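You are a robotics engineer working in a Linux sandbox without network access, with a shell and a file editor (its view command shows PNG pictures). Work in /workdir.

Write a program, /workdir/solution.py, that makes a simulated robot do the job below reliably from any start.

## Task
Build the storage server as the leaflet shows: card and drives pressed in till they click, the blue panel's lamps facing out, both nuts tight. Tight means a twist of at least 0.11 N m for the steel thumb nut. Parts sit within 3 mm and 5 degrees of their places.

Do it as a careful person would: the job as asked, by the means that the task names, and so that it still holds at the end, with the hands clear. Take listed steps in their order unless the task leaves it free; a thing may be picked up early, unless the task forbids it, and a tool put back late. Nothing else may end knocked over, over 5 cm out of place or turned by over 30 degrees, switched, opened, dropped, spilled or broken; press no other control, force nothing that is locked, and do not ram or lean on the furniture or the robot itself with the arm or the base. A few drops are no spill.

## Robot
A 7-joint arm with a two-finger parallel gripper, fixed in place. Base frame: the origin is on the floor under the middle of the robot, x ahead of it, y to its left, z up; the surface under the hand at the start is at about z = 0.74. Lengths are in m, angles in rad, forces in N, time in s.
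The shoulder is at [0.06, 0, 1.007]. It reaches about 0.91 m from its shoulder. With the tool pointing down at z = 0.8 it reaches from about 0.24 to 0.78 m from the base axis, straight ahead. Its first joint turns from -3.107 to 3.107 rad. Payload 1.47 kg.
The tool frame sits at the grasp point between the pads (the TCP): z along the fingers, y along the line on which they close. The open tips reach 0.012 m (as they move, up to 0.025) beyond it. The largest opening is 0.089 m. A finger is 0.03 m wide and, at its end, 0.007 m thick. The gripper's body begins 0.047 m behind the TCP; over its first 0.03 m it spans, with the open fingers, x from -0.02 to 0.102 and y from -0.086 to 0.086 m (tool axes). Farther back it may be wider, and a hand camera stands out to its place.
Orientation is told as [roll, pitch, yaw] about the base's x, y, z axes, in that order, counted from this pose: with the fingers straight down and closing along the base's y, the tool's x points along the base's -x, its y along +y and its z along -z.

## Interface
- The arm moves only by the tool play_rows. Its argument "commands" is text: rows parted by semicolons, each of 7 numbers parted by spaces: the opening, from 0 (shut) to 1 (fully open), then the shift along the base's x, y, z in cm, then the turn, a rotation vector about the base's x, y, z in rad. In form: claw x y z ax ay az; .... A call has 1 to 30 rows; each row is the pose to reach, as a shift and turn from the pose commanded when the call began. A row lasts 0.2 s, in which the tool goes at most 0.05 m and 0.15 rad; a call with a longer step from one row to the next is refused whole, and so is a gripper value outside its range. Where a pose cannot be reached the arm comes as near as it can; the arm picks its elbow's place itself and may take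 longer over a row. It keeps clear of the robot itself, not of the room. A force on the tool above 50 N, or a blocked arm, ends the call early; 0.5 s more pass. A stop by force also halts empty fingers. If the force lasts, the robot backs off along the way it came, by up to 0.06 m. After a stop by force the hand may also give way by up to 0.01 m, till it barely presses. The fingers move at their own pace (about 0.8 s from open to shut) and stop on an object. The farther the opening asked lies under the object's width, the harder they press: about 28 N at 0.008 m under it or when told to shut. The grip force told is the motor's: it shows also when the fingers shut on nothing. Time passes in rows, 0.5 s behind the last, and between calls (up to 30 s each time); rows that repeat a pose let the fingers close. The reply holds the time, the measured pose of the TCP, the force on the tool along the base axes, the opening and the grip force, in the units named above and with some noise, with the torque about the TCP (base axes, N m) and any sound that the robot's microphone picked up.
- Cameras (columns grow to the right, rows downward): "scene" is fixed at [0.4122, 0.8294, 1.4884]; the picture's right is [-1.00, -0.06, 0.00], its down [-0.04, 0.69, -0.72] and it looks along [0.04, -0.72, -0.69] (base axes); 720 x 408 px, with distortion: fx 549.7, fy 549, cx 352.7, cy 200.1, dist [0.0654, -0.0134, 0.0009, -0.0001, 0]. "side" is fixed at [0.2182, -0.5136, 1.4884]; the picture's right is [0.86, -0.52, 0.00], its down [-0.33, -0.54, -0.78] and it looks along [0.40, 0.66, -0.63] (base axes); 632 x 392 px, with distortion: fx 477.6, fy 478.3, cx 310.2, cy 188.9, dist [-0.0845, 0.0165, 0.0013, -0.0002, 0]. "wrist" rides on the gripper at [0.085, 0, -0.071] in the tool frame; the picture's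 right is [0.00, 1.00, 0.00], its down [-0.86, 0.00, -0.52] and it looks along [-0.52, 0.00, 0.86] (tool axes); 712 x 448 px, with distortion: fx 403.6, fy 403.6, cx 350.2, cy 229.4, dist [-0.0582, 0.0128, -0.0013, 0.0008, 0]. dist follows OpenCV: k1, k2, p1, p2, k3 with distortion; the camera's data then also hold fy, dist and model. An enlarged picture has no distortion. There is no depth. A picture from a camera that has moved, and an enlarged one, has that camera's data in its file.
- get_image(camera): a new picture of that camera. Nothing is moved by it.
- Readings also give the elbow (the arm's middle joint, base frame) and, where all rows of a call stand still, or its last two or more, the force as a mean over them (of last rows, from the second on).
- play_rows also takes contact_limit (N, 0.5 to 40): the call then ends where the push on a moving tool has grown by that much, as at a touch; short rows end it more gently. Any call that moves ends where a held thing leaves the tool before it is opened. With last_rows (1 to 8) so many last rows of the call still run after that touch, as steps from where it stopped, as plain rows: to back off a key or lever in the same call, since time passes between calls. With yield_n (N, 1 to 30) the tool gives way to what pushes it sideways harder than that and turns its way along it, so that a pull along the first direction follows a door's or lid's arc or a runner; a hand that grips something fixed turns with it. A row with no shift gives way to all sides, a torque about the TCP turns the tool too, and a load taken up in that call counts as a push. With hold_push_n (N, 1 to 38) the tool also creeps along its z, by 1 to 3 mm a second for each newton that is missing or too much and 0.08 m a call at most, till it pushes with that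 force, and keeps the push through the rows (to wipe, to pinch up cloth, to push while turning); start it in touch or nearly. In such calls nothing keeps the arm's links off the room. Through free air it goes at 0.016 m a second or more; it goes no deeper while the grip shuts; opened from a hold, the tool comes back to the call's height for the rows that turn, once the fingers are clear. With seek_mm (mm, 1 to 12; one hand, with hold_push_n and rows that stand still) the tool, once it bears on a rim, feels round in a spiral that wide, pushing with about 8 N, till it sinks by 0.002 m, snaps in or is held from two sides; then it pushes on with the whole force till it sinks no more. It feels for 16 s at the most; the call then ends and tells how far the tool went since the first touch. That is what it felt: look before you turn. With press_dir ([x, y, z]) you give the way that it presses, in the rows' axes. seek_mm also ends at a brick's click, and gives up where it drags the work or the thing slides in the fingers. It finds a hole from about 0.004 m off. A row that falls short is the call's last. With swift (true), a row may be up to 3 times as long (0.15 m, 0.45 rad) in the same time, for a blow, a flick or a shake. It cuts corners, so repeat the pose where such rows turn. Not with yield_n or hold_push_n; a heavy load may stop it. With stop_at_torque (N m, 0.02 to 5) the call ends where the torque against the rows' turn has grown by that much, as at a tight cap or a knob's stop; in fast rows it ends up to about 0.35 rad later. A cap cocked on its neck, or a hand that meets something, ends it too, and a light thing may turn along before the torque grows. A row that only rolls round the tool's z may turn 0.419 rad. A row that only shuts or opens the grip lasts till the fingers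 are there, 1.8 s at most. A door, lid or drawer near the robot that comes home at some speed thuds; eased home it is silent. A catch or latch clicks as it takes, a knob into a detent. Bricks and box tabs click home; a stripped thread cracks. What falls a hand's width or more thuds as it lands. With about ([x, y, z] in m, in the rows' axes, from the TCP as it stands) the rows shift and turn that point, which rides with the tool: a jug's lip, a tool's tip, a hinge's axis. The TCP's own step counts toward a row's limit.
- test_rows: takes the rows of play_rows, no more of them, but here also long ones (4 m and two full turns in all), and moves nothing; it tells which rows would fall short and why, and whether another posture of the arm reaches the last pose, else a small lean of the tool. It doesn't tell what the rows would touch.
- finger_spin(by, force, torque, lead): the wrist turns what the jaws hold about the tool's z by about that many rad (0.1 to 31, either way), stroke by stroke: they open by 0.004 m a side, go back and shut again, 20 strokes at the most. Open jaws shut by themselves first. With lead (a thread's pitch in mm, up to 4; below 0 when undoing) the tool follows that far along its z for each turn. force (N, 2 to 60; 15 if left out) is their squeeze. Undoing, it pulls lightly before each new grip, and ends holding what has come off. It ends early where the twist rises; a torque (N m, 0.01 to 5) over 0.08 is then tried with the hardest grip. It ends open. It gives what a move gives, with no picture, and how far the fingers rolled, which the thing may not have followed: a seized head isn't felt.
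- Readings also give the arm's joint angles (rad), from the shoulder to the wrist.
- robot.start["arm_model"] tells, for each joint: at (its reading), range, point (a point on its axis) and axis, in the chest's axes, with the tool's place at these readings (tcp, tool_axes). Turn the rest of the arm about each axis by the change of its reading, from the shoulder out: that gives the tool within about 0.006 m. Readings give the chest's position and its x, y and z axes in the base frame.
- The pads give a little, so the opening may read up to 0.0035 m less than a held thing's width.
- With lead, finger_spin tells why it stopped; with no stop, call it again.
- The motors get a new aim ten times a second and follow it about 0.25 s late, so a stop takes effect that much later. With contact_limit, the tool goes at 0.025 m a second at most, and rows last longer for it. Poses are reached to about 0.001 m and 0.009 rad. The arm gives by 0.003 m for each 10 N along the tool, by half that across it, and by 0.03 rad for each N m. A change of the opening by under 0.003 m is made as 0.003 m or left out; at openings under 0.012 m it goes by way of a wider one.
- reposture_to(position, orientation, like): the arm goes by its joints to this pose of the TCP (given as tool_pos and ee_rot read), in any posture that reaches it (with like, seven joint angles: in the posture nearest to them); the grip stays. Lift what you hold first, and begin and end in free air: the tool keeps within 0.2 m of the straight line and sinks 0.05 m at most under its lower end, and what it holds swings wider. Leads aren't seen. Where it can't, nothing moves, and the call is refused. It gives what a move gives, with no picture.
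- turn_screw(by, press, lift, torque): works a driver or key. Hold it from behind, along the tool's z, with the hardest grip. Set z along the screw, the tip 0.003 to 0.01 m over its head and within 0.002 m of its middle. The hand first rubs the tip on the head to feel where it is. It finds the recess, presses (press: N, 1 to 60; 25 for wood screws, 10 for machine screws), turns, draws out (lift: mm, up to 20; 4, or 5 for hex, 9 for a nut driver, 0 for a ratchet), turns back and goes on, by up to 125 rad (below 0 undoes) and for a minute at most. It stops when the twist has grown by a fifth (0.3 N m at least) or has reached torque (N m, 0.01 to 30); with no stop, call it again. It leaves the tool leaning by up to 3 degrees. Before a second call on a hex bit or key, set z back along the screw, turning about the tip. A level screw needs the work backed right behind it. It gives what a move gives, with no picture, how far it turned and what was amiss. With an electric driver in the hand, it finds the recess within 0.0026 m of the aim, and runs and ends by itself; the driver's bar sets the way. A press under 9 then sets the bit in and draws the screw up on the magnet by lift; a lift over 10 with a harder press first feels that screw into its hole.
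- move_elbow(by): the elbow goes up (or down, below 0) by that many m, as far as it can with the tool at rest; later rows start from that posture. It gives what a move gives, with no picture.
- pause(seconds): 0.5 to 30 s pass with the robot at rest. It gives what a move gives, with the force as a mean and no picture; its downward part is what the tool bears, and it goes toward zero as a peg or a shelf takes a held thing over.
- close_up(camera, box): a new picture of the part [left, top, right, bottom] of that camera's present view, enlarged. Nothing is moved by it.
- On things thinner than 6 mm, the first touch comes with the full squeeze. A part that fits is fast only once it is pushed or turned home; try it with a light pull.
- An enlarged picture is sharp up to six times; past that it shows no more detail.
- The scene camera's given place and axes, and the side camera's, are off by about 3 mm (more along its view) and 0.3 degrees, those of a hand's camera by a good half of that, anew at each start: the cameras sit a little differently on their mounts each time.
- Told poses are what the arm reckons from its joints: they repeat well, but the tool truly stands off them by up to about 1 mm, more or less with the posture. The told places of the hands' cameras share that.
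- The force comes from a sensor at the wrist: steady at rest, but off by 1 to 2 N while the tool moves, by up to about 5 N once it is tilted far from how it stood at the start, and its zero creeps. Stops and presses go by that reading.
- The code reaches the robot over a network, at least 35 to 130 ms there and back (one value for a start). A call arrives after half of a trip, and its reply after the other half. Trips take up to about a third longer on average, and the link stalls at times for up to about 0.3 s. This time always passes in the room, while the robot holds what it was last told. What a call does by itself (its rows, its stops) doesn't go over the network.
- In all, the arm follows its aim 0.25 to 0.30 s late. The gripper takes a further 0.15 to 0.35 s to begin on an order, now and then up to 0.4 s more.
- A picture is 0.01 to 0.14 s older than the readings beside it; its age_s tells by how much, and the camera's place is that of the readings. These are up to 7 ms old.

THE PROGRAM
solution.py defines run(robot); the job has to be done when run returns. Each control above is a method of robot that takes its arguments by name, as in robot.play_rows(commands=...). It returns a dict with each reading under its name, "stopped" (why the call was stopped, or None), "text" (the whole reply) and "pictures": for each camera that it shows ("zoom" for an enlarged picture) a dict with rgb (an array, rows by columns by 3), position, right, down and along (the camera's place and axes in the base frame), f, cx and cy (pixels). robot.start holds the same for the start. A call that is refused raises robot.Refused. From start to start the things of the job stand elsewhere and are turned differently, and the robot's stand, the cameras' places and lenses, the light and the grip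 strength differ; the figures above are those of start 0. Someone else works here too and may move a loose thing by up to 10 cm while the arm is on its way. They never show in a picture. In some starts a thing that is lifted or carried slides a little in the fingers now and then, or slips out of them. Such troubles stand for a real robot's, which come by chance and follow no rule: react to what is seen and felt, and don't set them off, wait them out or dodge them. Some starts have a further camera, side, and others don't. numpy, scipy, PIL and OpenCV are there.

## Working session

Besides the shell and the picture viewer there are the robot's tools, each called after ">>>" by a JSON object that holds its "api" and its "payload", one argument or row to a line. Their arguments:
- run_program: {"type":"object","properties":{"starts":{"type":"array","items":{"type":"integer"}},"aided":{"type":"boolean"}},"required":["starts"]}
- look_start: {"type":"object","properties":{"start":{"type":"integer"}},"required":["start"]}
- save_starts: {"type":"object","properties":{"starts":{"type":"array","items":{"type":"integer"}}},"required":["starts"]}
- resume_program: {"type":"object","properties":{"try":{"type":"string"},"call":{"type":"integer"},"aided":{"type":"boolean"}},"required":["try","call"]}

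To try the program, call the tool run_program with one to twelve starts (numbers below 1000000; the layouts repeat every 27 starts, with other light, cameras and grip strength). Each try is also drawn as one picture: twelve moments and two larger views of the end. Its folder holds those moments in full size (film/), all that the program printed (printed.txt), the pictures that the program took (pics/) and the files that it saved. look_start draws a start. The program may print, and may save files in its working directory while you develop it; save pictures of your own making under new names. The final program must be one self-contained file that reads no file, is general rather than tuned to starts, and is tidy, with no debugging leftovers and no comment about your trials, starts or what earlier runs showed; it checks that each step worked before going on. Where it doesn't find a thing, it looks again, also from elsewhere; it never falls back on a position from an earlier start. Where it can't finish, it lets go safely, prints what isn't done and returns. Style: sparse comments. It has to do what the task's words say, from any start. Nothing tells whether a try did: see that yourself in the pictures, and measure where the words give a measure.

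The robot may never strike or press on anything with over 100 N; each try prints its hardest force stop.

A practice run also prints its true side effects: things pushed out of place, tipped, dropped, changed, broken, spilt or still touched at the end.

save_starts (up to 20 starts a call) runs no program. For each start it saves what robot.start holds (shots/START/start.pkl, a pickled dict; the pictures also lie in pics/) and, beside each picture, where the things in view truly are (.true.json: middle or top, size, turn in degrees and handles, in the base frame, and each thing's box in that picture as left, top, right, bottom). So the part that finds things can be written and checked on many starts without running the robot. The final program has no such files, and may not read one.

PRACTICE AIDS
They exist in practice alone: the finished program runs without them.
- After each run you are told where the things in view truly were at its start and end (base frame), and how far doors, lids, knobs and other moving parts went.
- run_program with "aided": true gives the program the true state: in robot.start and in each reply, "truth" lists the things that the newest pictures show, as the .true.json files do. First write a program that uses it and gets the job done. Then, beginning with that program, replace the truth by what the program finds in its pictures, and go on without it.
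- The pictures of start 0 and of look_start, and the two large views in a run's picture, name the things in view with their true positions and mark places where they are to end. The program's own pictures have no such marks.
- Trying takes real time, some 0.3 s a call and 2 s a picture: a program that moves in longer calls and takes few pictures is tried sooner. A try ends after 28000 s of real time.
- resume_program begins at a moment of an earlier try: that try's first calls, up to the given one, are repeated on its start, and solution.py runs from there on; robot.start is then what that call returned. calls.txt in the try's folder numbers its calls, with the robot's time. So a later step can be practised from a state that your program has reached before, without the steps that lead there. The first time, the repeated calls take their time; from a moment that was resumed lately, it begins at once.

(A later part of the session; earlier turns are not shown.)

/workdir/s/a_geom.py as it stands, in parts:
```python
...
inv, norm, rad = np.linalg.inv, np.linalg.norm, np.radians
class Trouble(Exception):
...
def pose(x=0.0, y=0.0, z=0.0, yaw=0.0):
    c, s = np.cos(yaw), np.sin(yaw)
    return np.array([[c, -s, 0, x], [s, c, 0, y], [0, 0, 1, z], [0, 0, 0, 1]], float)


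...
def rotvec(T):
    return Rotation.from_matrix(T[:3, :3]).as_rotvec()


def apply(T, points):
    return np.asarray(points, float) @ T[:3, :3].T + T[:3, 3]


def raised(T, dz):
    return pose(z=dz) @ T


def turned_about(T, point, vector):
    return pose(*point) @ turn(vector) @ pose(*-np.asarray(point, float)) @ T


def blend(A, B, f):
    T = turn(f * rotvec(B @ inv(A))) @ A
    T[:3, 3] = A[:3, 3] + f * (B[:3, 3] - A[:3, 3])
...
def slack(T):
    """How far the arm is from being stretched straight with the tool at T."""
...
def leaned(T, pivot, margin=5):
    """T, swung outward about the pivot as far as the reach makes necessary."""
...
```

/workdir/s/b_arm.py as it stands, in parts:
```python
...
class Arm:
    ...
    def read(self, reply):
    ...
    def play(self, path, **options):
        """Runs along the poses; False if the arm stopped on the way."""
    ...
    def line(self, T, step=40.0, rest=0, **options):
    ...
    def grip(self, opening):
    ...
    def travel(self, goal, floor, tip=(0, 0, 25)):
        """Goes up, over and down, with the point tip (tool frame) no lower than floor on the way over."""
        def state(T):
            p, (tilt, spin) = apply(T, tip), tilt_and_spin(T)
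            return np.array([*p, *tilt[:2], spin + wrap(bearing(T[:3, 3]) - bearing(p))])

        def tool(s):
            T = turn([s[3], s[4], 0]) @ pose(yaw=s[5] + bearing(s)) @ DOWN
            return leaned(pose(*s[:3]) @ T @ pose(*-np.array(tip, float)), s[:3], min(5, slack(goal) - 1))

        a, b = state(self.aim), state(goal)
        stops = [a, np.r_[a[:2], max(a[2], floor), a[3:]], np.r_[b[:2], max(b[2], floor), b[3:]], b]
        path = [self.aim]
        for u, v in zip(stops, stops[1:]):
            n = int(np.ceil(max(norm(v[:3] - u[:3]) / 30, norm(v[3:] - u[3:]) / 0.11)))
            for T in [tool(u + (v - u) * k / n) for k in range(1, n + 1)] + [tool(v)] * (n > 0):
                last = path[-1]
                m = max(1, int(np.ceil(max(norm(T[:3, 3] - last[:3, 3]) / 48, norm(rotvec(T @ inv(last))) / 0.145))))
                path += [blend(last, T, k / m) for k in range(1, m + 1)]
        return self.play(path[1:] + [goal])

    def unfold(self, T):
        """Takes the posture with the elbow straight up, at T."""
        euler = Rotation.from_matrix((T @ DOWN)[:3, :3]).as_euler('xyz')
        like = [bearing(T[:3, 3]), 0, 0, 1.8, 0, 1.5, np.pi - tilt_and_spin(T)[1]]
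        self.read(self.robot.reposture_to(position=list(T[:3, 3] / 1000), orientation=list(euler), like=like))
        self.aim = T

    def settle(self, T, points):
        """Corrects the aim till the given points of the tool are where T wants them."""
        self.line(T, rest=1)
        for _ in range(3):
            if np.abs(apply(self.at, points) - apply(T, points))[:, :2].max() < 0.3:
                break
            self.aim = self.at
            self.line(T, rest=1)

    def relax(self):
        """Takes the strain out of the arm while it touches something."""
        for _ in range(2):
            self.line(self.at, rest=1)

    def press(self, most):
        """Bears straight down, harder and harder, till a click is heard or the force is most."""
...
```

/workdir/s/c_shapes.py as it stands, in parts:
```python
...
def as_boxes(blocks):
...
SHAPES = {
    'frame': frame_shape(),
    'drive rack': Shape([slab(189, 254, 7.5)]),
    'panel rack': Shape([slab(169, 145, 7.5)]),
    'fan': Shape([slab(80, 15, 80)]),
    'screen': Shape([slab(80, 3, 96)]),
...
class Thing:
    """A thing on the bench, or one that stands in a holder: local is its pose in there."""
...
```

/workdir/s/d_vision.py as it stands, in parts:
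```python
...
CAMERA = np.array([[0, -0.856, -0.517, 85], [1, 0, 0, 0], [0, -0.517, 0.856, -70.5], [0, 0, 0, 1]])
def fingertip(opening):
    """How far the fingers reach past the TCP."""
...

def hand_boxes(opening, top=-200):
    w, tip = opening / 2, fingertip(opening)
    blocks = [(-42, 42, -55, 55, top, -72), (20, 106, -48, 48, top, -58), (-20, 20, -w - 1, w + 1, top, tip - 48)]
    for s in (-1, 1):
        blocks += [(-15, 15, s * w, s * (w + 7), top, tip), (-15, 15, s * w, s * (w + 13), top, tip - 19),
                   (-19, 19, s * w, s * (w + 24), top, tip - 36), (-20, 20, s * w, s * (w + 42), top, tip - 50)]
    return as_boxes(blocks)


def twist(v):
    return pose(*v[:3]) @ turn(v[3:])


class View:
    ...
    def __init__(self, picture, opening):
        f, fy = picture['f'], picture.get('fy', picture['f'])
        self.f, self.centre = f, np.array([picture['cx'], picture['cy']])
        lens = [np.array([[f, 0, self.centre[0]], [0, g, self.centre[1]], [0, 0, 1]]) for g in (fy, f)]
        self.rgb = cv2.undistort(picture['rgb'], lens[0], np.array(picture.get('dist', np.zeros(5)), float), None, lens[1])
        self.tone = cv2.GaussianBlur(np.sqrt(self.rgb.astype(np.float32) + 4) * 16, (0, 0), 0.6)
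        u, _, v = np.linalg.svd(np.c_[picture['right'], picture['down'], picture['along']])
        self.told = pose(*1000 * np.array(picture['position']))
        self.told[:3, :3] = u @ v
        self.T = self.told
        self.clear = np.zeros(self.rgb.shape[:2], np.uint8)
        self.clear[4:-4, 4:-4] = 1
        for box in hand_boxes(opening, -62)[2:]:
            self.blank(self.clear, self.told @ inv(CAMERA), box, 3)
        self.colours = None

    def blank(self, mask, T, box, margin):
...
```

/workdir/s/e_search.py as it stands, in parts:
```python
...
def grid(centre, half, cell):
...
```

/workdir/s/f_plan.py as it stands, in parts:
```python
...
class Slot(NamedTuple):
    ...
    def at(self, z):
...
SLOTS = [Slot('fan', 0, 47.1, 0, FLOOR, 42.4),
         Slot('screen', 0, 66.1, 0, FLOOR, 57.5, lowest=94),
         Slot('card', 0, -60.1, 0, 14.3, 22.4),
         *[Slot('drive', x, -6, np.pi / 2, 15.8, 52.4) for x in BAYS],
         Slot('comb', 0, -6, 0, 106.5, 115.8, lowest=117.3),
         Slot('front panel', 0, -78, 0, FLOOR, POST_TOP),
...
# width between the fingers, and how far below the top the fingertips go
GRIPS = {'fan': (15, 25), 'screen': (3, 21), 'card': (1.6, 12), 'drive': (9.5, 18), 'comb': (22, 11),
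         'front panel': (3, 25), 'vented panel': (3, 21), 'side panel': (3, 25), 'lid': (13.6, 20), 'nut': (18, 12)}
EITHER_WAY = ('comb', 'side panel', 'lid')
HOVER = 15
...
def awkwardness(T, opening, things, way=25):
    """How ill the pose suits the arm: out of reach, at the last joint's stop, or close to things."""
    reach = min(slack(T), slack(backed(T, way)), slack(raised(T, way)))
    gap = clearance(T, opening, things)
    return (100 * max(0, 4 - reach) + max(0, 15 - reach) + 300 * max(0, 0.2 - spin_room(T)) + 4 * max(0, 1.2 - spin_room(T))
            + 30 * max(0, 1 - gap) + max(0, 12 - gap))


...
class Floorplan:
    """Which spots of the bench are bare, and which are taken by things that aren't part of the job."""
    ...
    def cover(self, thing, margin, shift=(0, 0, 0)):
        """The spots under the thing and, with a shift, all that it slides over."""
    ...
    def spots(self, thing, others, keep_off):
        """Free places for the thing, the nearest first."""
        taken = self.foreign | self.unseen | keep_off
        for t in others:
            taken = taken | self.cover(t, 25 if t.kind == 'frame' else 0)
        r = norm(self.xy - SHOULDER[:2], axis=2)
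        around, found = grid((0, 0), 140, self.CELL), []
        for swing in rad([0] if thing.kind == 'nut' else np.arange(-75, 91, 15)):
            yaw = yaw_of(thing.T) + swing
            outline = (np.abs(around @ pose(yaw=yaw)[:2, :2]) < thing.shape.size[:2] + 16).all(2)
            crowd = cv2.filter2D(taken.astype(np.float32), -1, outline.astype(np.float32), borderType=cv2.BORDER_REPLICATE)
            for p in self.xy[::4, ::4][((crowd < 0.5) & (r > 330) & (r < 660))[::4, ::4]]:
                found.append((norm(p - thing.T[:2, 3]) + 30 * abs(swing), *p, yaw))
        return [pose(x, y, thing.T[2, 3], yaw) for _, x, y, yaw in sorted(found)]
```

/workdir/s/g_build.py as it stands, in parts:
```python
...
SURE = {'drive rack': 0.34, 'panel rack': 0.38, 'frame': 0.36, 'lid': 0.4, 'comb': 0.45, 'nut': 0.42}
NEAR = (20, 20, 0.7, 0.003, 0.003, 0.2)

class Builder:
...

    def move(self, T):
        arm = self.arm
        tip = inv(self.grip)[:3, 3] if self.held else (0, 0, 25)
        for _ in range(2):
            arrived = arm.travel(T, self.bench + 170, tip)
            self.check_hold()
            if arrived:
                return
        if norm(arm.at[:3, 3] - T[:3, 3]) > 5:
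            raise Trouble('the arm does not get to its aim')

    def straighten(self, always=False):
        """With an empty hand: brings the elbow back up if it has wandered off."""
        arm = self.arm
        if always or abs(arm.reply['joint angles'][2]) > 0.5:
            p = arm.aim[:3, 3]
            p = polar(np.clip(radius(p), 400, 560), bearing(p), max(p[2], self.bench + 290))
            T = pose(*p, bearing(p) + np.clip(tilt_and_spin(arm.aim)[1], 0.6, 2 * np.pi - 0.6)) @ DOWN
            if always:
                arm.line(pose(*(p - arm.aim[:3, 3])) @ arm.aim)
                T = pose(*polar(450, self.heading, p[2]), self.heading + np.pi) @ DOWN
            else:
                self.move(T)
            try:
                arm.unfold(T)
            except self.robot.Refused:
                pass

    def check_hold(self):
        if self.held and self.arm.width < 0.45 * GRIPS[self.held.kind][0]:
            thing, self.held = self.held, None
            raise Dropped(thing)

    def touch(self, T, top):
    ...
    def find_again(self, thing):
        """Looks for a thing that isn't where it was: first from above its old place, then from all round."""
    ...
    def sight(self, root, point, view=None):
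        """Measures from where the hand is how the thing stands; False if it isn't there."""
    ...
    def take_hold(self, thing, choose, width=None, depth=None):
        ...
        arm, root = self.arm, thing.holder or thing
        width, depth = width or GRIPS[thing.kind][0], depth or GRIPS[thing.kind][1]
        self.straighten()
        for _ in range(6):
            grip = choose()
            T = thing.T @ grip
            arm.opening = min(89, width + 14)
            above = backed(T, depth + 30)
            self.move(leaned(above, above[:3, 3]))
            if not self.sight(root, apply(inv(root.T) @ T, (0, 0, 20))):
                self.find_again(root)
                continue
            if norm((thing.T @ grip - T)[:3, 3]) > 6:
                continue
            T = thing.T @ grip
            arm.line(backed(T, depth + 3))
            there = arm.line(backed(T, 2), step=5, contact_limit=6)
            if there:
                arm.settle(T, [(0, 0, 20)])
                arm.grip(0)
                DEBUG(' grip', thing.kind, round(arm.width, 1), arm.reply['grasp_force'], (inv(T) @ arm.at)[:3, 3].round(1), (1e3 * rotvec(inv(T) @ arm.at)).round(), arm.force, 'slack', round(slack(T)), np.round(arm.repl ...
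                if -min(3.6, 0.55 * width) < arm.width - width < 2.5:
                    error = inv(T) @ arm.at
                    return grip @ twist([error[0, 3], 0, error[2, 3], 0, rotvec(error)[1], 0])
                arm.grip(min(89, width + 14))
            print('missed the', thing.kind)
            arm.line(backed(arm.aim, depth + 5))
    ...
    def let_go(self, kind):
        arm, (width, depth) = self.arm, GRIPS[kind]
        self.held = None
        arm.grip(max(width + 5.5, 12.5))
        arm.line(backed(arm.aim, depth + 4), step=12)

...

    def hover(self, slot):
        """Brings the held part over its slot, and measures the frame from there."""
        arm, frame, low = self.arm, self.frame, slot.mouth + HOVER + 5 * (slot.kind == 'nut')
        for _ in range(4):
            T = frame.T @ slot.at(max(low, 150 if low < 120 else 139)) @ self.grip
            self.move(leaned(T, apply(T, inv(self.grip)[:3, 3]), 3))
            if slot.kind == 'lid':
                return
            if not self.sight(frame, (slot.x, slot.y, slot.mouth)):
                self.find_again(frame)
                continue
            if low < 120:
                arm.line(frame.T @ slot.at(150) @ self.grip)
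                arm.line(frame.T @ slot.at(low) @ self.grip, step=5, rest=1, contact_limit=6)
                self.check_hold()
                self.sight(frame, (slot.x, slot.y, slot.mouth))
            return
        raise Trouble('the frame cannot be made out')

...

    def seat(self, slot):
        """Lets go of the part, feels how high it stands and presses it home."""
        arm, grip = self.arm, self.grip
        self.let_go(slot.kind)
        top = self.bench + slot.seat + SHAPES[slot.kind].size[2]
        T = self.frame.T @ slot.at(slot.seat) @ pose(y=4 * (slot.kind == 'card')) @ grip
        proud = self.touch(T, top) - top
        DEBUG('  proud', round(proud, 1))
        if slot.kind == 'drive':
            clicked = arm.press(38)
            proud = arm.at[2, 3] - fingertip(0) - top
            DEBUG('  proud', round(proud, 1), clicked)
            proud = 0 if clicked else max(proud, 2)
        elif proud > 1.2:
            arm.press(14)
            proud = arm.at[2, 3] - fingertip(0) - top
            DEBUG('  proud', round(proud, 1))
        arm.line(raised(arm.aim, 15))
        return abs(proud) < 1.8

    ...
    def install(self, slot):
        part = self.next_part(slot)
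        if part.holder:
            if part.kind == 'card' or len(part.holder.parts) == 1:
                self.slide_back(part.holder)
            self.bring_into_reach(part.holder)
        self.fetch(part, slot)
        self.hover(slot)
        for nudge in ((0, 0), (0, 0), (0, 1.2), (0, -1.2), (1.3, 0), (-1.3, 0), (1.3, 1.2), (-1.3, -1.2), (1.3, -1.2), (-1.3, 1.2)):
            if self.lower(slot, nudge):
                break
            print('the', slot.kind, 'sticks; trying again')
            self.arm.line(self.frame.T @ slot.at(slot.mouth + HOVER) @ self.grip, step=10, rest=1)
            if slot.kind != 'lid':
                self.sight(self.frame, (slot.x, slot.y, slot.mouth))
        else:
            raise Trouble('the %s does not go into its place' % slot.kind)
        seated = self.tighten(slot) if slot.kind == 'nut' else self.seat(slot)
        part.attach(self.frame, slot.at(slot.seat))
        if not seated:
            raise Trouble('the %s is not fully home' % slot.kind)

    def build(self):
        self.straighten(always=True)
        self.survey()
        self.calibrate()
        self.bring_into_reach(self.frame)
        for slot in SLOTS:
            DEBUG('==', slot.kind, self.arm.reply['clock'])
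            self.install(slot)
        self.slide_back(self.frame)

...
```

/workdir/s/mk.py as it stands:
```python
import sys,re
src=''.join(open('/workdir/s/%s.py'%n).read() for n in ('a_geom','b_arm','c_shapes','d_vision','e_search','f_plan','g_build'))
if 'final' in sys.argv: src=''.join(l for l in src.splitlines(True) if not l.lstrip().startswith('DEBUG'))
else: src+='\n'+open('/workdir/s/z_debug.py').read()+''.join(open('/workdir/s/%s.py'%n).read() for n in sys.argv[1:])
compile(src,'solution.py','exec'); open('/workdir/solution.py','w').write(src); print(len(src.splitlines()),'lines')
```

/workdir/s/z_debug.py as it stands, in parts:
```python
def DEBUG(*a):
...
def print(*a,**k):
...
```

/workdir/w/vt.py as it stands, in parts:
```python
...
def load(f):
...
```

```bash
cd /workdir/s; mkdir -p old; cp *.py old/; python3 - <<'EOF'
import re
def sub(f,a,b):
    s=open(f).read(); assert s.count(a)==1,(f,a,s.count(a)); open(f,'w').write(s.replace(a,b))
def between(f,a,b,new):
    s=open(f).read(); i=s.index(a); j=s.index(b,i); open(f,'w').write(s[:i]+new+s[j:])
between('d_vision.py','def hand_boxes','def twist','''def hand_boxes(opening, top=-200):
    """Five boxes for the hand's body and camera, then those for the fingers."""
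    w, tip = opening / 2, fingertip(opening)
    blocks = [(-28, 28, -52, 52, top, -46), (-38, 38, -52, 52, top, -85), (-57, 0, -17, 17, top, -82),
              (74, 110, -14, 14, top, -66), (0, 80, -6, 6, top, -88), (-15, 15, -w - 18, w + 18, top, tip - 40)]
    blocks += [(-7, 7, -w - out, w + out, top, tip - back) for out, back in ((30, 47), (42, 56), (53, 62))]
    for s in (-1, 1):
        blocks += [(-15, 15, s * w, s * (w + 7), top, tip), (-8, 8, s * w, s * (w + 14), top, tip - 9)]
    return as_boxes(blocks)


''')
sub('d_vision.py','''hand_boxes(opening, -62)[2:]:
            self.blank(self.clear, self.told @ inv(CAMERA), box, 3)''','''hand_boxes(opening, -62)[5:]:
            self.blank(self.clear, self.told @ inv(CAMERA), box, 3)''')
between('b_arm.py','        path = [self.aim]\n','    def unfold','''        path, ends = [self.aim], []
        for u, v in zip(stops, stops[1:]):
            n = int(np.ceil(max(norm(v[:3] - u[:3]) / 30, norm(v[3:] - u[3:]) / 0.11)))
            for T in [tool(u + (v - u) * k / n) for k in range(1, n + 1)] + [tool(v)] * (n > 0):
                last = path[-1]
                m = max(1, int(np.ceil(max(norm(T[:3, 3] - last[:3, 3]) / 48, norm(rotvec(T @ inv(last))) / 0.145))))
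                path += [blend(last, T, k / m) for k in range(1, m + 1)]
            ends.append(len(path))
        if b[2] > floor - 3:
            return self.play(path[1:] + [goal])
        return self.play(path[1:ends[1]]) and self.play(path[ends[1]:] + [goal], contact_limit=7)

''')
sub('b_arm.py','Goes up, over and down, with','Goes up, over and gently down, with')
between('b_arm.py','    def settle','    def relax','''    def settle(self, T, point=(0, 0, 0)):
        """Goes to T; returns the shift that makes up for the tool's remaining lean at that point of it."""
        self.line(T, rest=1, contact_limit=6)
        off, lean = (self.at - self.aim)[:3, 3], rotvec(self.at @ inv(self.aim))
        # errors below the arm's smallest step cannot be corrected
        self.aim = turned_about(self.aim, self.aim[:3, 3], 0.7 * lean * (np.abs(lean) > 0.006))
        self.aim = pose(*0.7 * off * (np.abs(off) > 0.6)) @ self.aim
        if np.abs(lean).max() > 0.006:
            self.line(T, rest=1, contact_limit=6)
        return pose(*((T - self.at)[:2, :3] @ point))

''')
sub('f_plan.py',"""GRIPS = {'fan': (15, 25), 'screen': (3, 21), 'card': (1.6, 12), 'drive': (9.5, 18), 'comb': (22, 11),
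         'front panel': (3, 25), 'vented panel': (3, 21), 'side panel': (3, 25), 'lid': (13.6, 20), 'nut': (18, 12)}""",
"""GRIPS = {'fan': (15, 32), 'screen': (3, 24), 'card': (1.6, 12), 'drive': (9.5, 32), 'comb': (22, 12),
         'front panel': (3, 32), 'vented panel': (3, 24), 'side panel': (3, 32), 'lid': (13.6, 21), 'nut': (18, 12)}""")
sub('f_plan.py','30 * max(0, 1 - gap)','30 * max(0, 4 - gap)')
sub('f_plan.py',"taken = taken | self.cover(t, 25 if t.kind == 'frame' else 0)","taken = taken | self.cover(t, 0 if not t.parts and t.kind != 'frame' else 50 if thing.kind == 'nut' else 20)")
between('g_build.py','    def move(self, T):','    def straighten','''    def move(self, T):
        """False if the hand met something on the way."""
        tip = inv(self.grip)[:3, 3] if self.held else (0, 0, 25)
        arrived = self.arm.travel(T, self.bench + 175, tip)
        self.check_hold()
        if not arrived and norm(self.arm.at[:3, 3] - T[:3, 3]) > 2:
            DEBUG('## move stopped', self.arm.at[:3, 3].round(), T[:3, 3].round())
            self.arm.line(raised(self.arm.aim, 6))
            return False
        return True

''')
sub('g_build.py','''            self.move(leaned(above, above[:3, 3]))
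            if not self.sight''','''            arrived = self.move(leaned(above, above[:3, 3]))
            if not self.sight''')
sub('g_build.py',"if norm((thing.T @ grip - T)[:3, 3]) > 6:","if not arrived or norm((thing.T @ grip - T)[:3, 3]) > 6:")
sub('g_build.py',"arm.settle(T, [(0, 0, 20)])","arm.settle(T)")
sub('g_build.py',"arm.grip(max(width + 5.5, 12.5))","arm.grip(max(width + (4 if kind == 'drive' else 5.5), 12.5))")
between('g_build.py','    def hover(self','    def seat(self','''    def sight_frame(self, slot):
        before = self.frame.T
        found = self.sight(self.frame, (slot.x, slot.y, slot.mouth))
        # the lid, which has some play, hides most of the frame
        if slot.kind == 'nut' and norm((self.frame.T - before)[:3] @ (slot.x, slot.y, 0, 1)) < 2.5:
            self.frame.T = before
        return found

    def hover(self, slot):
        """Brings the held part over its slot, and measures the frame from there."""
        arm, frame, low = self.arm, self.frame, slot.mouth + HOVER
        for _ in range(4):
            T = frame.T @ slot.at(max(low, 155 if low < 120 else 139)) @ self.grip
            self.move(leaned(T, apply(T, inv(self.grip)[:3, 3]), 3))
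            if slot.kind != 'lid' and not self.sight_frame(slot):
                self.find_again(frame)
                continue
            if low < 120:
                arm.line(frame.T @ slot.at(self.height()) @ self.grip)
                if not arm.line(frame.T @ slot.at(low) @ self.grip, step=5, rest=1, contact_limit=5):
                    arm.line(raised(arm.aim, 8), rest=1)
                self.check_hold()
                self.sight_frame(slot)
            return
        raise Trouble('the frame cannot be made out')

    def height(self):
        """Of the held part's underside, if it hasn't slid in the fingers."""
        return (self.arm.at @ inv(self.grip))[2, 3] - self.bench

    def lower(self, slot, nudge):
        """Lowers the held part into its slot; False if it sticks at the mouth."""
        arm, start = self.arm, self.height()
        end = max(slot.seat - 3, slot.lowest - SHAPES[slot.kind].size[2] + GRIPS[slot.kind][1])
        T = self.frame.T @ slot.at(start) @ pose(*nudge) @ self.grip
        T = arm.settle(T, inv(self.grip)[:3, 3]) @ T
        DEBUG('  settled', (arm.at - T)[:3, 3].round(1), (1e3 * rotvec(arm.at @ inv(T))).round(), np.round(arm.reply['joint angles'], 2)[[2, 6]], round(slack(arm.at)))
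        for tries in range(6):
            before = self.height()
            if arm.line(raised(T, end - start), step=2.5, contact_limit=6 if tries else 4) or self.height() > before - 1.2:
                break
            DEBUG('   stop', round(self.height(), 1))
        self.check_hold()
        DEBUG('  lowered', slot.kind, round(self.height(), 1), 'seat', slot.seat, 'end', end, arm.force)
        if slot.kind == 'card':
            return arm.press(22) or self.height() < slot.seat + 1.5
        if slot.kind == 'nut':
            return self.height() < slot.mouth - 2 or self.feel_for_stud()
        return self.height() < max(slot.mouth - 4, end + 1)

    def feel_for_stud(self):
        arm = self.arm
        arm.play([arm.aim] * 3, hold_push_n=8, seek_mm=3)
        found = 'it sank' in arm.text
        self.check_hold()
        arm.relax()
        DEBUG('  sought', found, round(self.height(), 1))
        return found

    def insert(self, slot):
        heights = []
        for nudge in NUDGES:
            if self.lower(slot, nudge):
                return
            print('the', slot.kind, 'sticks; trying again')
            heights.append(self.height())
            self.arm.line(raised(self.arm.aim, 8), rest=1)
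            if slot.kind != 'lid':
                self.sight_frame(slot)
        # a part that has slid down in the fingers comes to rest early
        if np.ptp(heights) > 2.5 or min(heights) > slot.seat + GRIPS[slot.kind][1]:
            raise Trouble('the %s does not go into its place' % slot.kind)
        self.lower(slot, (0, 0))

''')
between('g_build.py','        for nudge in ((0, 0), (0, 0)','        seated = self.tighten','        self.insert(slot)\n')
sub('g_build.py',"NEAR = (","NUDGES = [(0, 0), (0, 0), (1.3, 0), (-1.3, 0), (0, 1.2), (0, -1.2), (1.3, 1.2), (-1.3, -1.2), (1.3, -1.2), (-1.3, 1.2), (2.6, 0), (-2.6, 0)]\nNEAR = (")
sub('g_build.py',"""        for slot in SLOTS:
            DEBUG('==', slot.kind, self.arm.reply['clock'])""","""        self.fit_all()

    def fit_all(self):
        for slot in SLOTS[len(self.frame.parts):]:
            DEBUG_SAVE(self, slot)""")
sub('g_build.py',"""            thing, self.held = self.held, None
""","""            thing, self.held = self.held, None
            thing.T = self.arm.at @ inv(self.grip)
""")
open('z_debug.py','a').write('''
def DEBUG_SAVE(b,slot):
    import pickle
    DEBUG('==',slot.kind,b.arm.reply['clock'])
    pack=lambda t:(t.kind,t.local,[pack(p) for p in t.parts],b.origins.get(t))
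    pickle.dump(dict(roots=[pack(t) for t in b.roots],plan={k:(np.packbits(v),v.shape) if v.dtype==bool else v[0,0] for k,v in b.floorplan.__dict__.items()},bench=b.bench,mount=b.mount,heading=b.heading,aim=b.arm.aim,opening=b.arm.opening,clock=b.arm.reply['clock']),open('state%02d.pkl'%len(b.frame.parts),'wb'))
''')
open('x_resume.py','w').write('''

def restore(b):
    import pickle,glob
    run=open('/workdir/s/resume.txt').read().strip()
    S=min((pickle.load(open(f,'rb')) for f in glob.glob('/workdir/runs/%s/state*.pkl'%run)),key=lambda s:abs(s['clock']-b.arm.reply['clock']))
    def unpack(p,holder=None):
        t=Thing(p[0],p[1],holder)
        for q in p[2]: unpack(q,t)
        if p[3] is not None: b.origins[t]=p[3]
        return t
    b.roots=[unpack(p) for p in S['roots']]; b.frame=next(t for t in b.roots if t.kind=='frame')
    b.bench,b.mount,b.heading,b.arm.aim,b.arm.opening=(S[k] for k in ('bench','mount','heading','aim','opening'))
    b.floorplan=Floorplan.__new__(Floorplan)
    for k,v in S['plan'].items(): setattr(b.floorplan,k,grid(v+560,560,2.5) if k=='xy' else np.unpackbits(v[0])[:np.prod(v[1])].reshape(v[1])>0)
    print('resumed',S['clock'],b.arm.reply['clock'])
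def build(b):
    restore(b); b.fit_all()
Builder.build=build
''')
open('at.py','w').write('''import sys,pickle
run,n=sys.argv[1],int(sys.argv[2]); open('/workdir/s/resume.txt','w').write(run)
c=pickle.load(open('/workdir/runs/%s/state%02d.pkl'%(run,n),'rb'))['clock']
print(run,'call',min((abs(float(l.split()[1])-c),int(l.split()[0])) for l in open('/workdir/runs/%s/calls.txt'%run) if l[0].isdigit()))
''')
EOF
python3 mk.py
```

```text
1390 lines
```

>>> {"api": "run_program", "payload": {
  "starts": [120,122,110,118,111,128]
}}

```text
start 120: the program ran to its end; ended at 284 s after 116 calls; force stops 0; side effects: none; picture: runs/024_start120/film.png
truly, at the start (base frame, m): server frame middle [0.741, 0.057, 0.807], turned 90.0 degrees; server fan middle [0.746, 0.286, 0.788], turned -90.0 degrees; dust screen middle [0.746, 0.192, 0.796], turned -90.0 degrees; drive comb middle [0.624, -0.047, 0.748], turned -174.0 degrees; front panel middle [0.679, -0.231, 0.803], turned -85.0 degrees; vented panel middle [0.716, -0.228, 0.803], turned -85.0 degrees; side panel middle [0.753, -0.224, 0.803], turned -85.0 degrees; side panel middle [0.79, -0.221, 0.803], turned -85.0 degrees; server lid middle [0.485, -0.134, 0.754], turned 2.0 degrees; hard drive middle [0.646, 0.304, 0.798], turned -90.0 degrees; hard drive middle [0.646, 0.26, 0.798], turned -90.0 degrees; hard drive middle [0.646, 0.216, 0.798], turned -90.0 degrees; hard drive middle [0.646, 0.172, 0.798], turned -90.0 degrees; controller card middle [0.552, 0.238, 0.777], turned -90.0 degrees; steel thumb nut middle [0.598, 0.109, 0.747], turned -118.0 degrees; steel thumb nut middle [0.629, 0.028, 0.747], turned -121.0 degrees
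truly, at the end (base frame, m): server frame middle [0.649, 0.048, 0.807], turned 90.0 degrees; server fan middle [0.602, 0.049, 0.792], turned 90.0 degrees; dust screen middle [0.707, 0.183, 0.796], turned -91.0 degrees; drive comb middle [0.624, -0.047, 0.748], turned -174.0 degrees; front panel middle [0.679, -0.231, 0.803], turned -85.0 degrees; vented panel middle [0.716, -0.228, 0.803], turned -85.0 degrees; side panel middle [0.753, -0.224, 0.803], turned -85.0 degrees; side panel middle [0.79, -0.221, 0.803], turned -85.0 degrees; server lid middle [0.485, -0.134, 0.754], turned 2.0 degrees; hard drive middle [0.609, 0.298, 0.798], turned -91.0 degrees; hard drive middle [0.609, 0.254, 0.798], turned -91.0 degrees; hard drive middle [0.608, 0.21, 0.798], turned -91.0 degrees; hard drive middle [0.607, 0.166, 0.798], turned -90.0 degrees; controller card middle [0.514, 0.233, 0.777], turned -91.0 degrees; steel thumb nut middle [0.529, 0.062, 0.747], turned -118.0 degrees; steel thumb nut middle [0.529, 0.019, 0.747], turned -22.0 degrees
stopped: the screen slipped out of the fingers - not done: screen, card, drive, drive, drive, drive, comb, front panel, vented panel, side panel, side panel, lid, nut, nut
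END 1 283.7

start 122: the program ran to its end; ended at 915 s after 466 calls; force stops 0; side effects: none; picture: runs/024_start122/film.png
truly, at the start (base frame, m): server frame middle [0.664, 0.158, 0.807], turned -86.0 degrees; server fan middle [0.73, 0.405, 0.788], turned -88.0 degrees; dust screen middle [0.734, 0.311, 0.796], turned -88.0 degrees; drive comb middle [0.38, 0.239, 0.748], turned -81.0 degrees; front panel middle [0.64, -0.076, 0.803], turned -94.0 degrees; vented panel middle [0.677, -0.079, 0.803], turned -94.0 degrees; side panel middle [0.713, -0.082, 0.803], turned -94.0 degrees; side panel middle [0.75, -0.084, 0.803], turned -94.0 degrees; server lid middle [0.512, -0.088, 0.754], turned 179.0 degrees; hard drive middle [0.629, 0.42, 0.798], turned -88.0 degrees; hard drive middle [0.631, 0.376, 0.798], turned -88.0 degrees; hard drive middle [0.633, 0.332, 0.798], turned -88.0 degrees; hard drive middle [0.635, 0.288, 0.798], turned -88.0 degrees; controller card middle [0.538, 0.35, 0.777], turned -88.0 degrees; steel thumb nut middle [0.559, 0.057, 0.747], turned -85.0 degrees; steel thumb nut middle [0.916, -0.06, 0.747], turned 158.0 degrees
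truly, at the end (base frame, m): server frame middle [0.629, 0.154, 0.807], turned -86.0 degrees; server fan middle [0.676, 0.157, 0.792], turned -87.0 degrees; dust screen middle [0.694, 0.158, 0.8], turned -86.0 degrees; drive comb middle [0.623, 0.153, 0.854], turned -87.0 degrees; front panel middle [0.552, 0.149, 0.807], turned -86.0 degrees; vented panel middle [0.707, 0.159, 0.807], turned -86.0 degrees; side panel middle [0.632, 0.094, 0.807], turned 3.0 degrees; side panel middle [0.625, 0.214, 0.807], turned -176.0 degrees; server lid middle [0.629, 0.154, 0.878], turned 93.0 degrees; hard drive middle [0.625, 0.118, 0.806], turned -87.0 degrees; hard drive middle [0.624, 0.142, 0.806], turned -86.0 degrees; hard drive middle [0.622, 0.166, 0.806], turned -87.0 degrees; hard drive middle [0.621, 0.19, 0.806], turned -87.0 degrees; controller card middle [0.566, 0.15, 0.784], turned -86.0 degrees; steel thumb nut middle [0.503, 0.011, 0.747], turned 33.0 degrees; steel thumb nut middle [0.916, -0.06, 0.747], turned 158.0 degrees
the side panel sticks; trying again
the side panel sticks; trying again
the side panel sticks; trying again
the side panel sticks; trying again
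the side panel sticks; trying again
the side panel sticks; trying again
the side panel sticks; trying again
the side panel sticks; trying again
the side panel sticks; trying again
the side panel sticks; trying again
the side panel sticks; trying again
the side panel sticks; trying again
the side panel sticks; trying again
the side panel sticks; trying again
stopped: the nut slipped out of the fingers - not done: nut, nut
END 13 915.1

start 110: the program ran to its end; ended at 991 s after 427 calls; force stops 0; side effects: none; picture: runs/024_start110/film.png
truly, at the start (base frame, m): server frame middle [0.605, 0.212, 0.807], turned -96.0 degrees; server fan middle [0.675, 0.452, 0.788], turned -93.0 degrees; dust screen middle [0.671, 0.358, 0.796], turned -93.0 degrees; drive comb middle [0.388, 0.181, 0.748], turned -50.0 degrees; front panel middle [0.66, -0.016, 0.803], turned -90.0 degrees; vented panel middle [0.697, -0.016, 0.803], turned -90.0 degrees; side panel middle [0.734, -0.016, 0.803], turned -90.0 degrees; side panel middle [0.771, -0.016, 0.803], turned -90.0 degrees; server lid middle [0.548, -0.018, 0.754], turned 1.0 degrees; hard drive middle [0.576, 0.475, 0.798], turned -93.0 degrees; hard drive middle [0.574, 0.431, 0.798], turned -93.0 degrees; hard drive middle [0.572, 0.387, 0.798], turned -93.0 degrees; hard drive middle [0.57, 0.343, 0.798], turned -93.0 degrees; controller card middle [0.479, 0.413, 0.777], turned -93.0 degrees; steel thumb nut middle [0.458, 0.138, 0.747], turned 114.0 degrees; steel thumb nut middle [0.748, 0.256, 0.747], turned 129.0 degrees
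truly, at the end (base frame, m): server frame middle [0.605, 0.213, 0.807], turned -96.0 degrees; server fan middle [0.651, 0.208, 0.792], turned -96.0 degrees; dust screen middle [0.67, 0.206, 0.8], turned -96.0 degrees; drive comb middle [0.598, 0.213, 0.854], turned 84.0 degrees; front panel middle [0.527, 0.221, 0.807], turned -96.0 degrees; vented panel middle [0.682, 0.205, 0.807], turned -96.0 degrees; side panel middle [0.599, 0.153, 0.807], turned -6.0 degrees; side panel middle [0.61, 0.272, 0.807], turned 174.0 degrees; server lid middle [0.604, 0.212, 0.878], turned -96.0 degrees; hard drive middle [0.595, 0.177, 0.806], turned -96.0 degrees; hard drive middle [0.597, 0.201, 0.806], turned -96.0 degrees; hard drive middle [0.6, 0.225, 0.806], turned -96.0 degrees; hard drive middle [0.602, 0.249, 0.806], turned -96.0 degrees; controller card middle [0.542, 0.219, 0.784], turned -96.0 degrees; steel thumb nut middle [0.533, 0.28, 0.874], turned 114.0 degrees; steel thumb nut middle [0.748, 0.256, 0.747], turned 129.0 degrees
the drive sticks; trying again
stopped: the nut cannot be gripped - not done: nut
END 14 991.3

start 118: the program ran to its end; ended at 1202 s after 462 calls; force stops 0; side effects: none; picture: runs/024_start118/film.png
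truly, at the start (base frame, m): server frame middle [0.208, -0.564, 0.807], turned 171.0 degrees; server fan middle [0.447, -0.681, 0.788], turned -179.0 degrees; dust screen middle [0.353, -0.682, 0.796], turned -179.0 degrees; drive comb middle [0.151, -0.282, 0.748], turned -49.0 degrees; front panel middle [-0.015, -0.612, 0.803], turned 180.0 degrees; vented panel middle [-0.015, -0.649, 0.803], turned 180.0 degrees; side panel middle [-0.015, -0.686, 0.803], turned -180.0 degrees; side panel middle [-0.015, -0.723, 0.803], turned 180.0 degrees; server lid middle [-0.008, -0.417, 0.754], turned -25.0 degrees; hard drive middle [0.465, -0.58, 0.798], turned -179.0 degrees; hard drive middle [0.421, -0.581, 0.798], turned -179.0 degrees; hard drive middle [0.377, -0.581, 0.798], turned -179.0 degrees; hard drive middle [0.333, -0.582, 0.798], turned -179.0 degrees; controller card middle [0.398, -0.487, 0.777], turned -179.0 degrees; steel thumb nut middle [0.1, -0.64, 0.747], turned -41.0 degrees; steel thumb nut middle [0.01, -0.567, 0.747], turned 7.0 degrees
truly, at the end (base frame, m): server frame middle [0.208, -0.564, 0.807], turned 171.0 degrees; server fan middle [0.201, -0.61, 0.792], turned 171.0 degrees; dust screen middle [0.198, -0.629, 0.8], turned 171.0 degrees; drive comb middle [0.208, -0.557, 0.854], turned -9.0 degrees; front panel middle [0.22, -0.487, 0.807], turned 171.0 degrees; vented panel middle [0.196, -0.641, 0.807], turned 171.0 degrees; side panel middle [0.148, -0.554, 0.807], turned -99.0 degrees; side panel middle [0.267, -0.573, 0.807], turned 81.0 degrees; server lid middle [0.208, -0.563, 0.878], turned -9.0 degrees; hard drive middle [0.173, -0.552, 0.806], turned 171.0 degrees; hard drive middle [0.197, -0.556, 0.806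], turned 171.0 degrees; hard drive middle [0.22, -0.559, 0.806], turned 171.0 degrees; hard drive middle [0.244, -0.563, 0.806], turned 171.0 degrees; controller card middle [0.217, -0.501, 0.784], turned 171.0 degrees; steel thumb nut middle [0.137, -0.632, 0.874], turned 4.0 degrees; steel thumb nut middle [0.279, -0.495, 0.874], turned 86.0 degrees
the drive sticks; trying again
the drive sticks; trying again
the server is built
END 15 1202.4

start 111: the program ran to its end; ended at 1269 s after 481 calls; force stops 0; side effects: none; picture: runs/024_start111/film.png
truly, at the start (base frame, m): server frame middle [0.685, 0.09, 0.807], turned 177.0 degrees; server fan middle [0.686, 0.354, 0.788], turned -94.0 degrees; dust screen middle [0.68, 0.26, 0.796], turned -94.0 degrees; drive comb middle [0.514, 0.137, 0.748], turned -142.0 degrees; front panel middle [0.706, -0.127, 0.803], turned -93.0 degrees; vented panel middle [0.743, -0.129, 0.803], turned -93.0 degrees; side panel middle [0.78, -0.131, 0.803], turned -93.0 degrees; side panel middle [0.817, -0.133, 0.803], turned -93.0 degrees; server lid middle [0.591, -0.125, 0.754], turned 0.0 degrees; hard drive middle [0.587, 0.379, 0.798], turned -94.0 degrees; hard drive middle [0.585, 0.335, 0.798], turned -94.0 degrees; hard drive middle [0.582, 0.291, 0.798], turned -94.0 degrees; hard drive middle [0.579, 0.247, 0.798], turned -94.0 degrees; controller card middle [0.49, 0.319, 0.777], turned -94.0 degrees; steel thumb nut middle [0.536, 0.0, 0.747], turned -69.0 degrees; steel thumb nut middle [0.469, 0.039, 0.747], turned -147.0 degrees
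truly, at the end (base frame, m): server frame middle [0.666, 0.092, 0.807], turned 177.0 degrees; server fan middle [0.663, 0.045, 0.792], turned 177.0 degrees; dust screen middle [0.662, 0.026, 0.8], turned 177.0 degrees; drive comb middle [0.665, 0.098, 0.854], turned 177.0 degrees; front panel middle [0.671, 0.17, 0.807], turned 177.0 degrees; vented panel middle [0.662, 0.014, 0.807], turned 177.0 degrees; side panel middle [0.606, 0.095, 0.807], turned -93.0 degrees; side panel middle [0.726, 0.088, 0.807], turned 87.0 degrees; server lid middle [0.666, 0.093, 0.878], turned 177.0 degrees; hard drive middle [0.63, 0.1, 0.806], turned 177.0 degrees; hard drive middle [0.654, 0.099, 0.806], turned 177.0 degrees; hard drive middle [0.678, 0.097, 0.806], turned 177.0 degrees; hard drive middle [0.702, 0.096, 0.806], turned 177.0 degrees; controller card middle [0.669, 0.155, 0.784], turned 177.0 degrees; steel thumb nut middle [0.601, 0.018, 0.874], turned -101.0 degrees; steel thumb nut middle [0.73, 0.166, 0.874], turned -57.0 degrees
the drive sticks; trying again
the drive sticks; trying again
the lid sticks; trying again
the lid sticks; trying again
the server is built
END 15 1268.9

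start 128: the program ran to its end; ended at 1199 s after 464 calls; force stops 0; side effects: none; picture: runs/024_start128/film.png
truly, at the start (base frame, m): server frame middle [0.209, -0.576, 0.807], turned 173.0 degrees; server fan middle [0.466, -0.677, 0.788], turned -176.0 degrees; dust screen middle [0.372, -0.684, 0.796], turned -176.0 degrees; drive comb middle [0.314, -0.356, 0.748], turned 154.0 degrees; front panel middle [-0.015, -0.612, 0.803], turned 180.0 degrees; vented panel middle [-0.015, -0.649, 0.803], turned 180.0 degrees; side panel middle [-0.015, -0.686, 0.803], turned -180.0 degrees; side panel middle [-0.015, -0.723, 0.803], turned 180.0 degrees; server lid middle [0.013, -0.468, 0.754], turned -96.0 degrees; hard drive middle [0.477, -0.576, 0.798], turned -176.0 degrees; hard drive middle [0.433, -0.579, 0.798], turned -176.0 degrees; hard drive middle [0.389, -0.583, 0.798], turned -176.0 degrees; hard drive middle [0.345, -0.586, 0.798], turned -176.0 degrees; controller card middle [0.404, -0.488, 0.777], turned -176.0 degrees; steel thumb nut middle [0.135, -0.406, 0.747], turned -170.0 degrees; steel thumb nut middle [0.099, -0.627, 0.747], turned -145.0 degrees
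truly, at the end (base frame, m): server frame middle [0.209, -0.576, 0.807], turned 173.0 degrees; server fan middle [0.203, -0.623, 0.792], turned 173.0 degrees; dust screen middle [0.201, -0.641, 0.8], turned 173.0 degrees; drive comb middle [0.21, -0.57, 0.854], turned 174.0 degrees; front panel middle [0.219, -0.498, 0.807], turned 174.0 degrees; vented panel middle [0.2, -0.653, 0.807], turned 173.0 degrees; side panel middle [0.149, -0.569, 0.807], turned -97.0 degrees; side panel middle [0.269, -0.583, 0.807], turned 83.0 degrees; server lid middle [0.209, -0.576, 0.878], turned -7.0 degrees; hard drive middle [0.174, -0.566, 0.806], turned 173.0 degrees; hard drive middle [0.198, -0.568, 0.806], turned 173.0 degrees; hard drive middle [0.222, -0.571, 0.806], turned 173.0 degrees; hard drive middle [0.246, -0.574, 0.806], turned 174.0 degrees; controller card middle [0.216, -0.513, 0.784], turned 174.0 degrees; steel thumb nut middle [0.278, -0.505, 0.874], turned -122.0 degrees; steel thumb nut middle [0.141, -0.646, 0.874], turned -133.0 degrees
the drive sticks; trying again
the drive sticks; trying again
the drive sticks; trying again
the drive sticks; trying again
the server is built
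END 15 1199.2
```

```bash
cd /workdir/runs; f(){ grep -v "^   press" $1/debug.txt | cut -c1-${3:-200} | sed -n "$2"; }; f 024_start120 '/== screen/,$p' 260; echo; f 024_start122 '/== side/,$p' | awk 'NR<26 || NR>75' ; echo; f 024_start110 '/== nut/,$p' | tail -22
```

```text
== screen 261.0
 costs [132, 132]
  sight drive rack 0.46 [-0.2 -0.1  0.4] [1. 1. 1.]
 grip screen 2.9 24.7 [ 0.3 -0.4  0.5] [-2.  0. -1.] [-0.6  0.6 -0.5] slack 41 [ 0.22 -1.2 ]
   !! 279.8 ['stopped in row 3: the held thing left the tool; the commanded pose is now the measured one'] [707. 184. 938.] w 0.0
## stopped: the screen slipped out of the fingers - not done: screen, card, drive, drive, drive, drive, comb, front panel, vented panel, side panel, side panel, lid, nut, nut
## END 1 283.7

== side panel 619.5
 costs [115, 111, 113, 109]
  sight panel rack 0.55 [ 0.   0.2 -0.1] [ 1.  1. -1.]
 grip side panel 2.7 25.1 [ 0.7 -0.5  0. ] [-1.  0. -4.] [ 0.7 -0.1  0.9] slack 19 [-0.04 -1.6 ]
  sight frame 0.56 [-0.1  0.   0.3] [1. 0. 0.]
  settled [ 0.7 -0.1 -0.1] [ 2. -2.  5.] [-0.24  0.22] 50
   stop 123.0
  lowered side panel 123.1 seat 12 end 9 [0.6 0.  1.3]
## the side panel sticks; trying again
  sight frame 0.56 [ 0.1 -0.   0.2] [1. 0. 0.]
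  settled [ 0.3 -0.3  0.1] [-2. -1. -3.] [-0.24  0.22] 53
   stop 123.1
  lowered side panel 123.1 seat 12 end 9 [0.7 0.  1.3]
## the side panel sticks; trying again
  sight frame 0.55 [0.2 0.1 0.2] [2. 0. 0.]
  settled [-0.2 -0.6 -0.3] [-2. -1. -3.] [-0.23  0.22] 53
   stop 122.7
  lowered side panel 122.8 seat 12 end 9 [ 0.5 -0.4  1.3]
## the side panel sticks; trying again
  sight frame 0.55 [0.4 0.1 0.3] [2. 0. 0.]
  settled [-0.1 -0.1 -0.5] [-4. -0. -3.] [-0.23  0.23] 54
   stop 123.3
  lowered side panel 122.8 seat 12 end 9 [ 0.  -0.6  2.3]
## the side panel sticks; trying again
  sight frame 0.54 [0.1 0.1 0. ] [ 2.  0. -1.]
  lowered side panel 123.0 seat 12 end 9 [ 0.2 -0.2  1.6]
## the side panel sticks; trying again
  sight frame 0.52 [ 0.3 -0.1 -0.3] [2. 0. 0.]
  settled [ 0.9 -0.3 -0.3] [-2. -2.  1.] [-0.21  0.04] 76
   stop 123.2
  lowered side panel 123.2 seat 12 end 9 [ 0.  -0.2  1.1]
## the side panel sticks; trying again
  sight frame 0.51 [ 0.3  0.  -0.3] [ 2.  0. -0.]
  settled [-0.7  0.3 -0.2] [-2.  3.  1.] [-0.2   0.04] 74
   stop 123.2
  lowered side panel 123.0 seat 12 end 9 [-0.2 -0.2  1. ]
## the side panel sticks; trying again
  sight frame 0.52 [ 0.6  0.1 -0.4] [2. 0. 0.]
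  settled [-0.   0.3 -0.2] [-2. -2.  0.] [-0.2   0.05] 77
   stop 93.8
   stop 67.7
  lowered side panel 13.2 seat 12 end 9 [ 4.3 -0.3  4.4]
  proud 0.1
== lid 810.1
 costs [7, 3, 7, 3]
  sight lid 0.63 [ 0.2 -2.8 -0. ] [ 0.  0. -1.]
 grip lid 13.6 28.1 [ 0.1 -0.6 -0.1] [ 2.  2. -3.] [-0.1  0.2  1.4] slack 260 [-0.15 -1.82]
  settled [0.2 0.1 0. ] [ 0. -0. -4.] [-0.1   0.18] 107
   stop 124.2
  lowered lid 124.3 seat 124.3 end 121.3 [ 0.6 -0.1 -1.2]
  proud 0.4
== nut 851.3
  sight nut 0.67 [-0.1  1.   0. ] [-0.  0. -0.]
 grip nut 18.0 28.0 [ 0.   0.3 -0.3] [ 1. -2. -2.] [0.6 0.  0.8] slack 208 [-0.19  0.71]
park nut [555.   5.]
  sight nut 0.46 [-0.5 -1.2 -0. ] [-0.  0.  0.]
 grip nut 16.8 27.7 [-0.7 -0.2  0.1] [ 2. -2. -2.] [0.9 0.  0.6] slack 226 [-0.23  1.72]
   !! 911.2 ['heard: thud', 'stopped in row 11: the held thing left the tool; the commanded pose is now the measured one'] [553.  45. 942.] w 0.0
## stopped: the nut slipped out of the fingers - not done: nut, nut
## END 13 915.1

  lowered nut 134.8 seat 127.0 end 124.0 [ 0.2 -0.9  0.4]
   !! 748.0 ['the tool went since the first touch: [0.0003, -0.001, -0.0055]', 'stopped in row 3: it sank and bears again, or is held from two sides; the commanded pose is now the measured one'] [532.
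  sought True 129.4
  spin 3.1 ['chest axes: [[1.0, 0.0, 0.0], [0.0, 1.0, 0.0], [0.0, 0.0, 1.0]]', 'fingers rolled: 19.024', 'strokes: 7']
  spin 3.8 ['chest axes: [[1.0, 0.0, 0.0], [0.0, 1.0, 0.0], [0.0, 0.0, 1.0]]', 'fingers rolled: 15.708', 'strokes: 6']
  spin 3.6 ['fingers rolled: 3.194', 'strokes: 4', 'stopped: the twist at the wrist rose to the torque asked for']
  proud 0.4
== nut 915.3
## move stopped [749. 216. 844.] [748. 216. 797.]
  sight nut 0.4 [-0.1  2.   0. ] [-0. -0. -0.]
## move stopped [749. 218. 844.] [748. 218. 797.]
  sight nut 0.36 [-0. -0.  0.] [ 0. -0. -0.]
## move stopped [748. 218. 844.] [748. 218. 797.]
  sight nut 0.4 [0.  0.4 0. ] [ 0. -0.  0.]
## move stopped [749. 218. 844.] [748. 219. 797.]
  sight nut 0.42 [ 0.2 -0.   0. ] [-0. -0.  0.]
## move stopped [749. 218. 844.] [748. 219. 797.]
  sight nut 0.41 [ 0.  -0.7 -0. ] [-0. -0. -0.]
## move stopped [749. 218. 844.] [748. 218. 797.]
  sight nut 0.4 [-0.1  0.2  0. ] [-0. -0.  0.]
## stopped: the nut cannot be gripped - not done: nut
## END 14 991.3
```

```bash
cd /workdir/runs; for s in 122 111 118 128 110; do echo "--- $s"; grep -E "^==|lowered|slid|shift" 024_start$s/debug.txt | sed -E 's/ seat.*//; s/  lowered [a-z ]+//; s/\[ ?-?[0-9]+\.[0-9]+ +-?[0-9]+\.[0-9]* +-?[0-9]+\.[0-9]* ?\]//g; s/== ([a-z ]+) [0-9.]+/| \1/' | grep -v shift | tr '\n' ' ' | sed -E 's/ +/ /g'; echo; done; cd 024_start122; ls pics/*wrist.png | tail -26 | cut -c6-8 | tr '\n' ' '
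```

```text
--- 122
slid frame [-33. -3. 0.] | fan slid drive rack [-78. -21. 0.] 11.9 | screen 22.2 | card slid drive rack [38. 12. 0.] 19.8 | drive 17.3 | drive 17.2 | drive 17.2 | drive 40.7 | comb 114.2 | front panel 11.9 | vented panel 22.7 | side panel 123.1 123.1 122.8 122.8 122.9 122.7 122.7 122.7 122.9 122.4 122.7 13.0 | side panel 123.0 123.2 123.0 13.2 | lid 124.3 | nut 
--- 111
slid frame [-18. 2. 0.] | fan slid drive rack [-16. -1. 0.] [3. 0. 0.] 12.1 | screen 21.7 | card 20.3 | drive 17.1 | drive 17.3 | drive 17.3 | drive 49.5 51.6 17.1 | comb 114.1 | front panel slid panel rack [-68. 19. 0.] 11.9 | vented panel 22.7 | side panel 12.3 | side panel slid panel rack [30. -8. 0.] 12.1 | lid 135.2 134.2 123.8 | nut 131.8 | nut 134.6 
--- 118
| fan slid drive rack [ 1. 94. 0.] 12.0 | screen 21.8 | card slid drive rack [ 0. -50. 0.] 19.9 | drive 50.7 17.5 | drive 17.2 | drive 51.7 17.1 | drive 17.3 | comb 114.0 | front panel slid panel rack [12. 28. 0.] 11.8 | vented panel 23.1 | side panel 11.8 | side panel 11.7 | lid 123.9 | nut 131.2 | nut 131.8 
--- 128
| fan slid drive rack [-18. 92. 0.] 11.4 | screen 21.8 | card slid drive rack [ 10. -53. 0.] 20.2 | drive 17.3 | drive 51.7 17.0 | drive 17.0 | drive 57.7 57.8 57.7 22.3 | comb 114.5 | front panel slid panel rack [11. 29. 0.] [13. 29.6 0.1] 11.9 | vented panel 22.9 | side panel 11.9 | side panel 11.4 | lid 124.4 | nut 131.9 | nut 131.7 
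--- 110
| fan slid drive rack [-62. -14. 0.] [-62. -14.1 0.4] 12.2 | screen 21.7 | card slid drive rack [23. 5. 0.] 20.2 | drive 51.8 17.1 | drive 17.4 | drive 17.3 | drive 16.8 | comb 113.8 | front panel slid panel rack [-12. 6. 0.] 11.9 | vented panel 25.0 | side panel 12.1 | side panel 11.9 | lid 123.8 | nut 134.8 | nut 
298 310 318 332 341 353 362 367 372 378 383 388 393 398 403 409 414 419 436 444 449 455 460 474 494 507 
```

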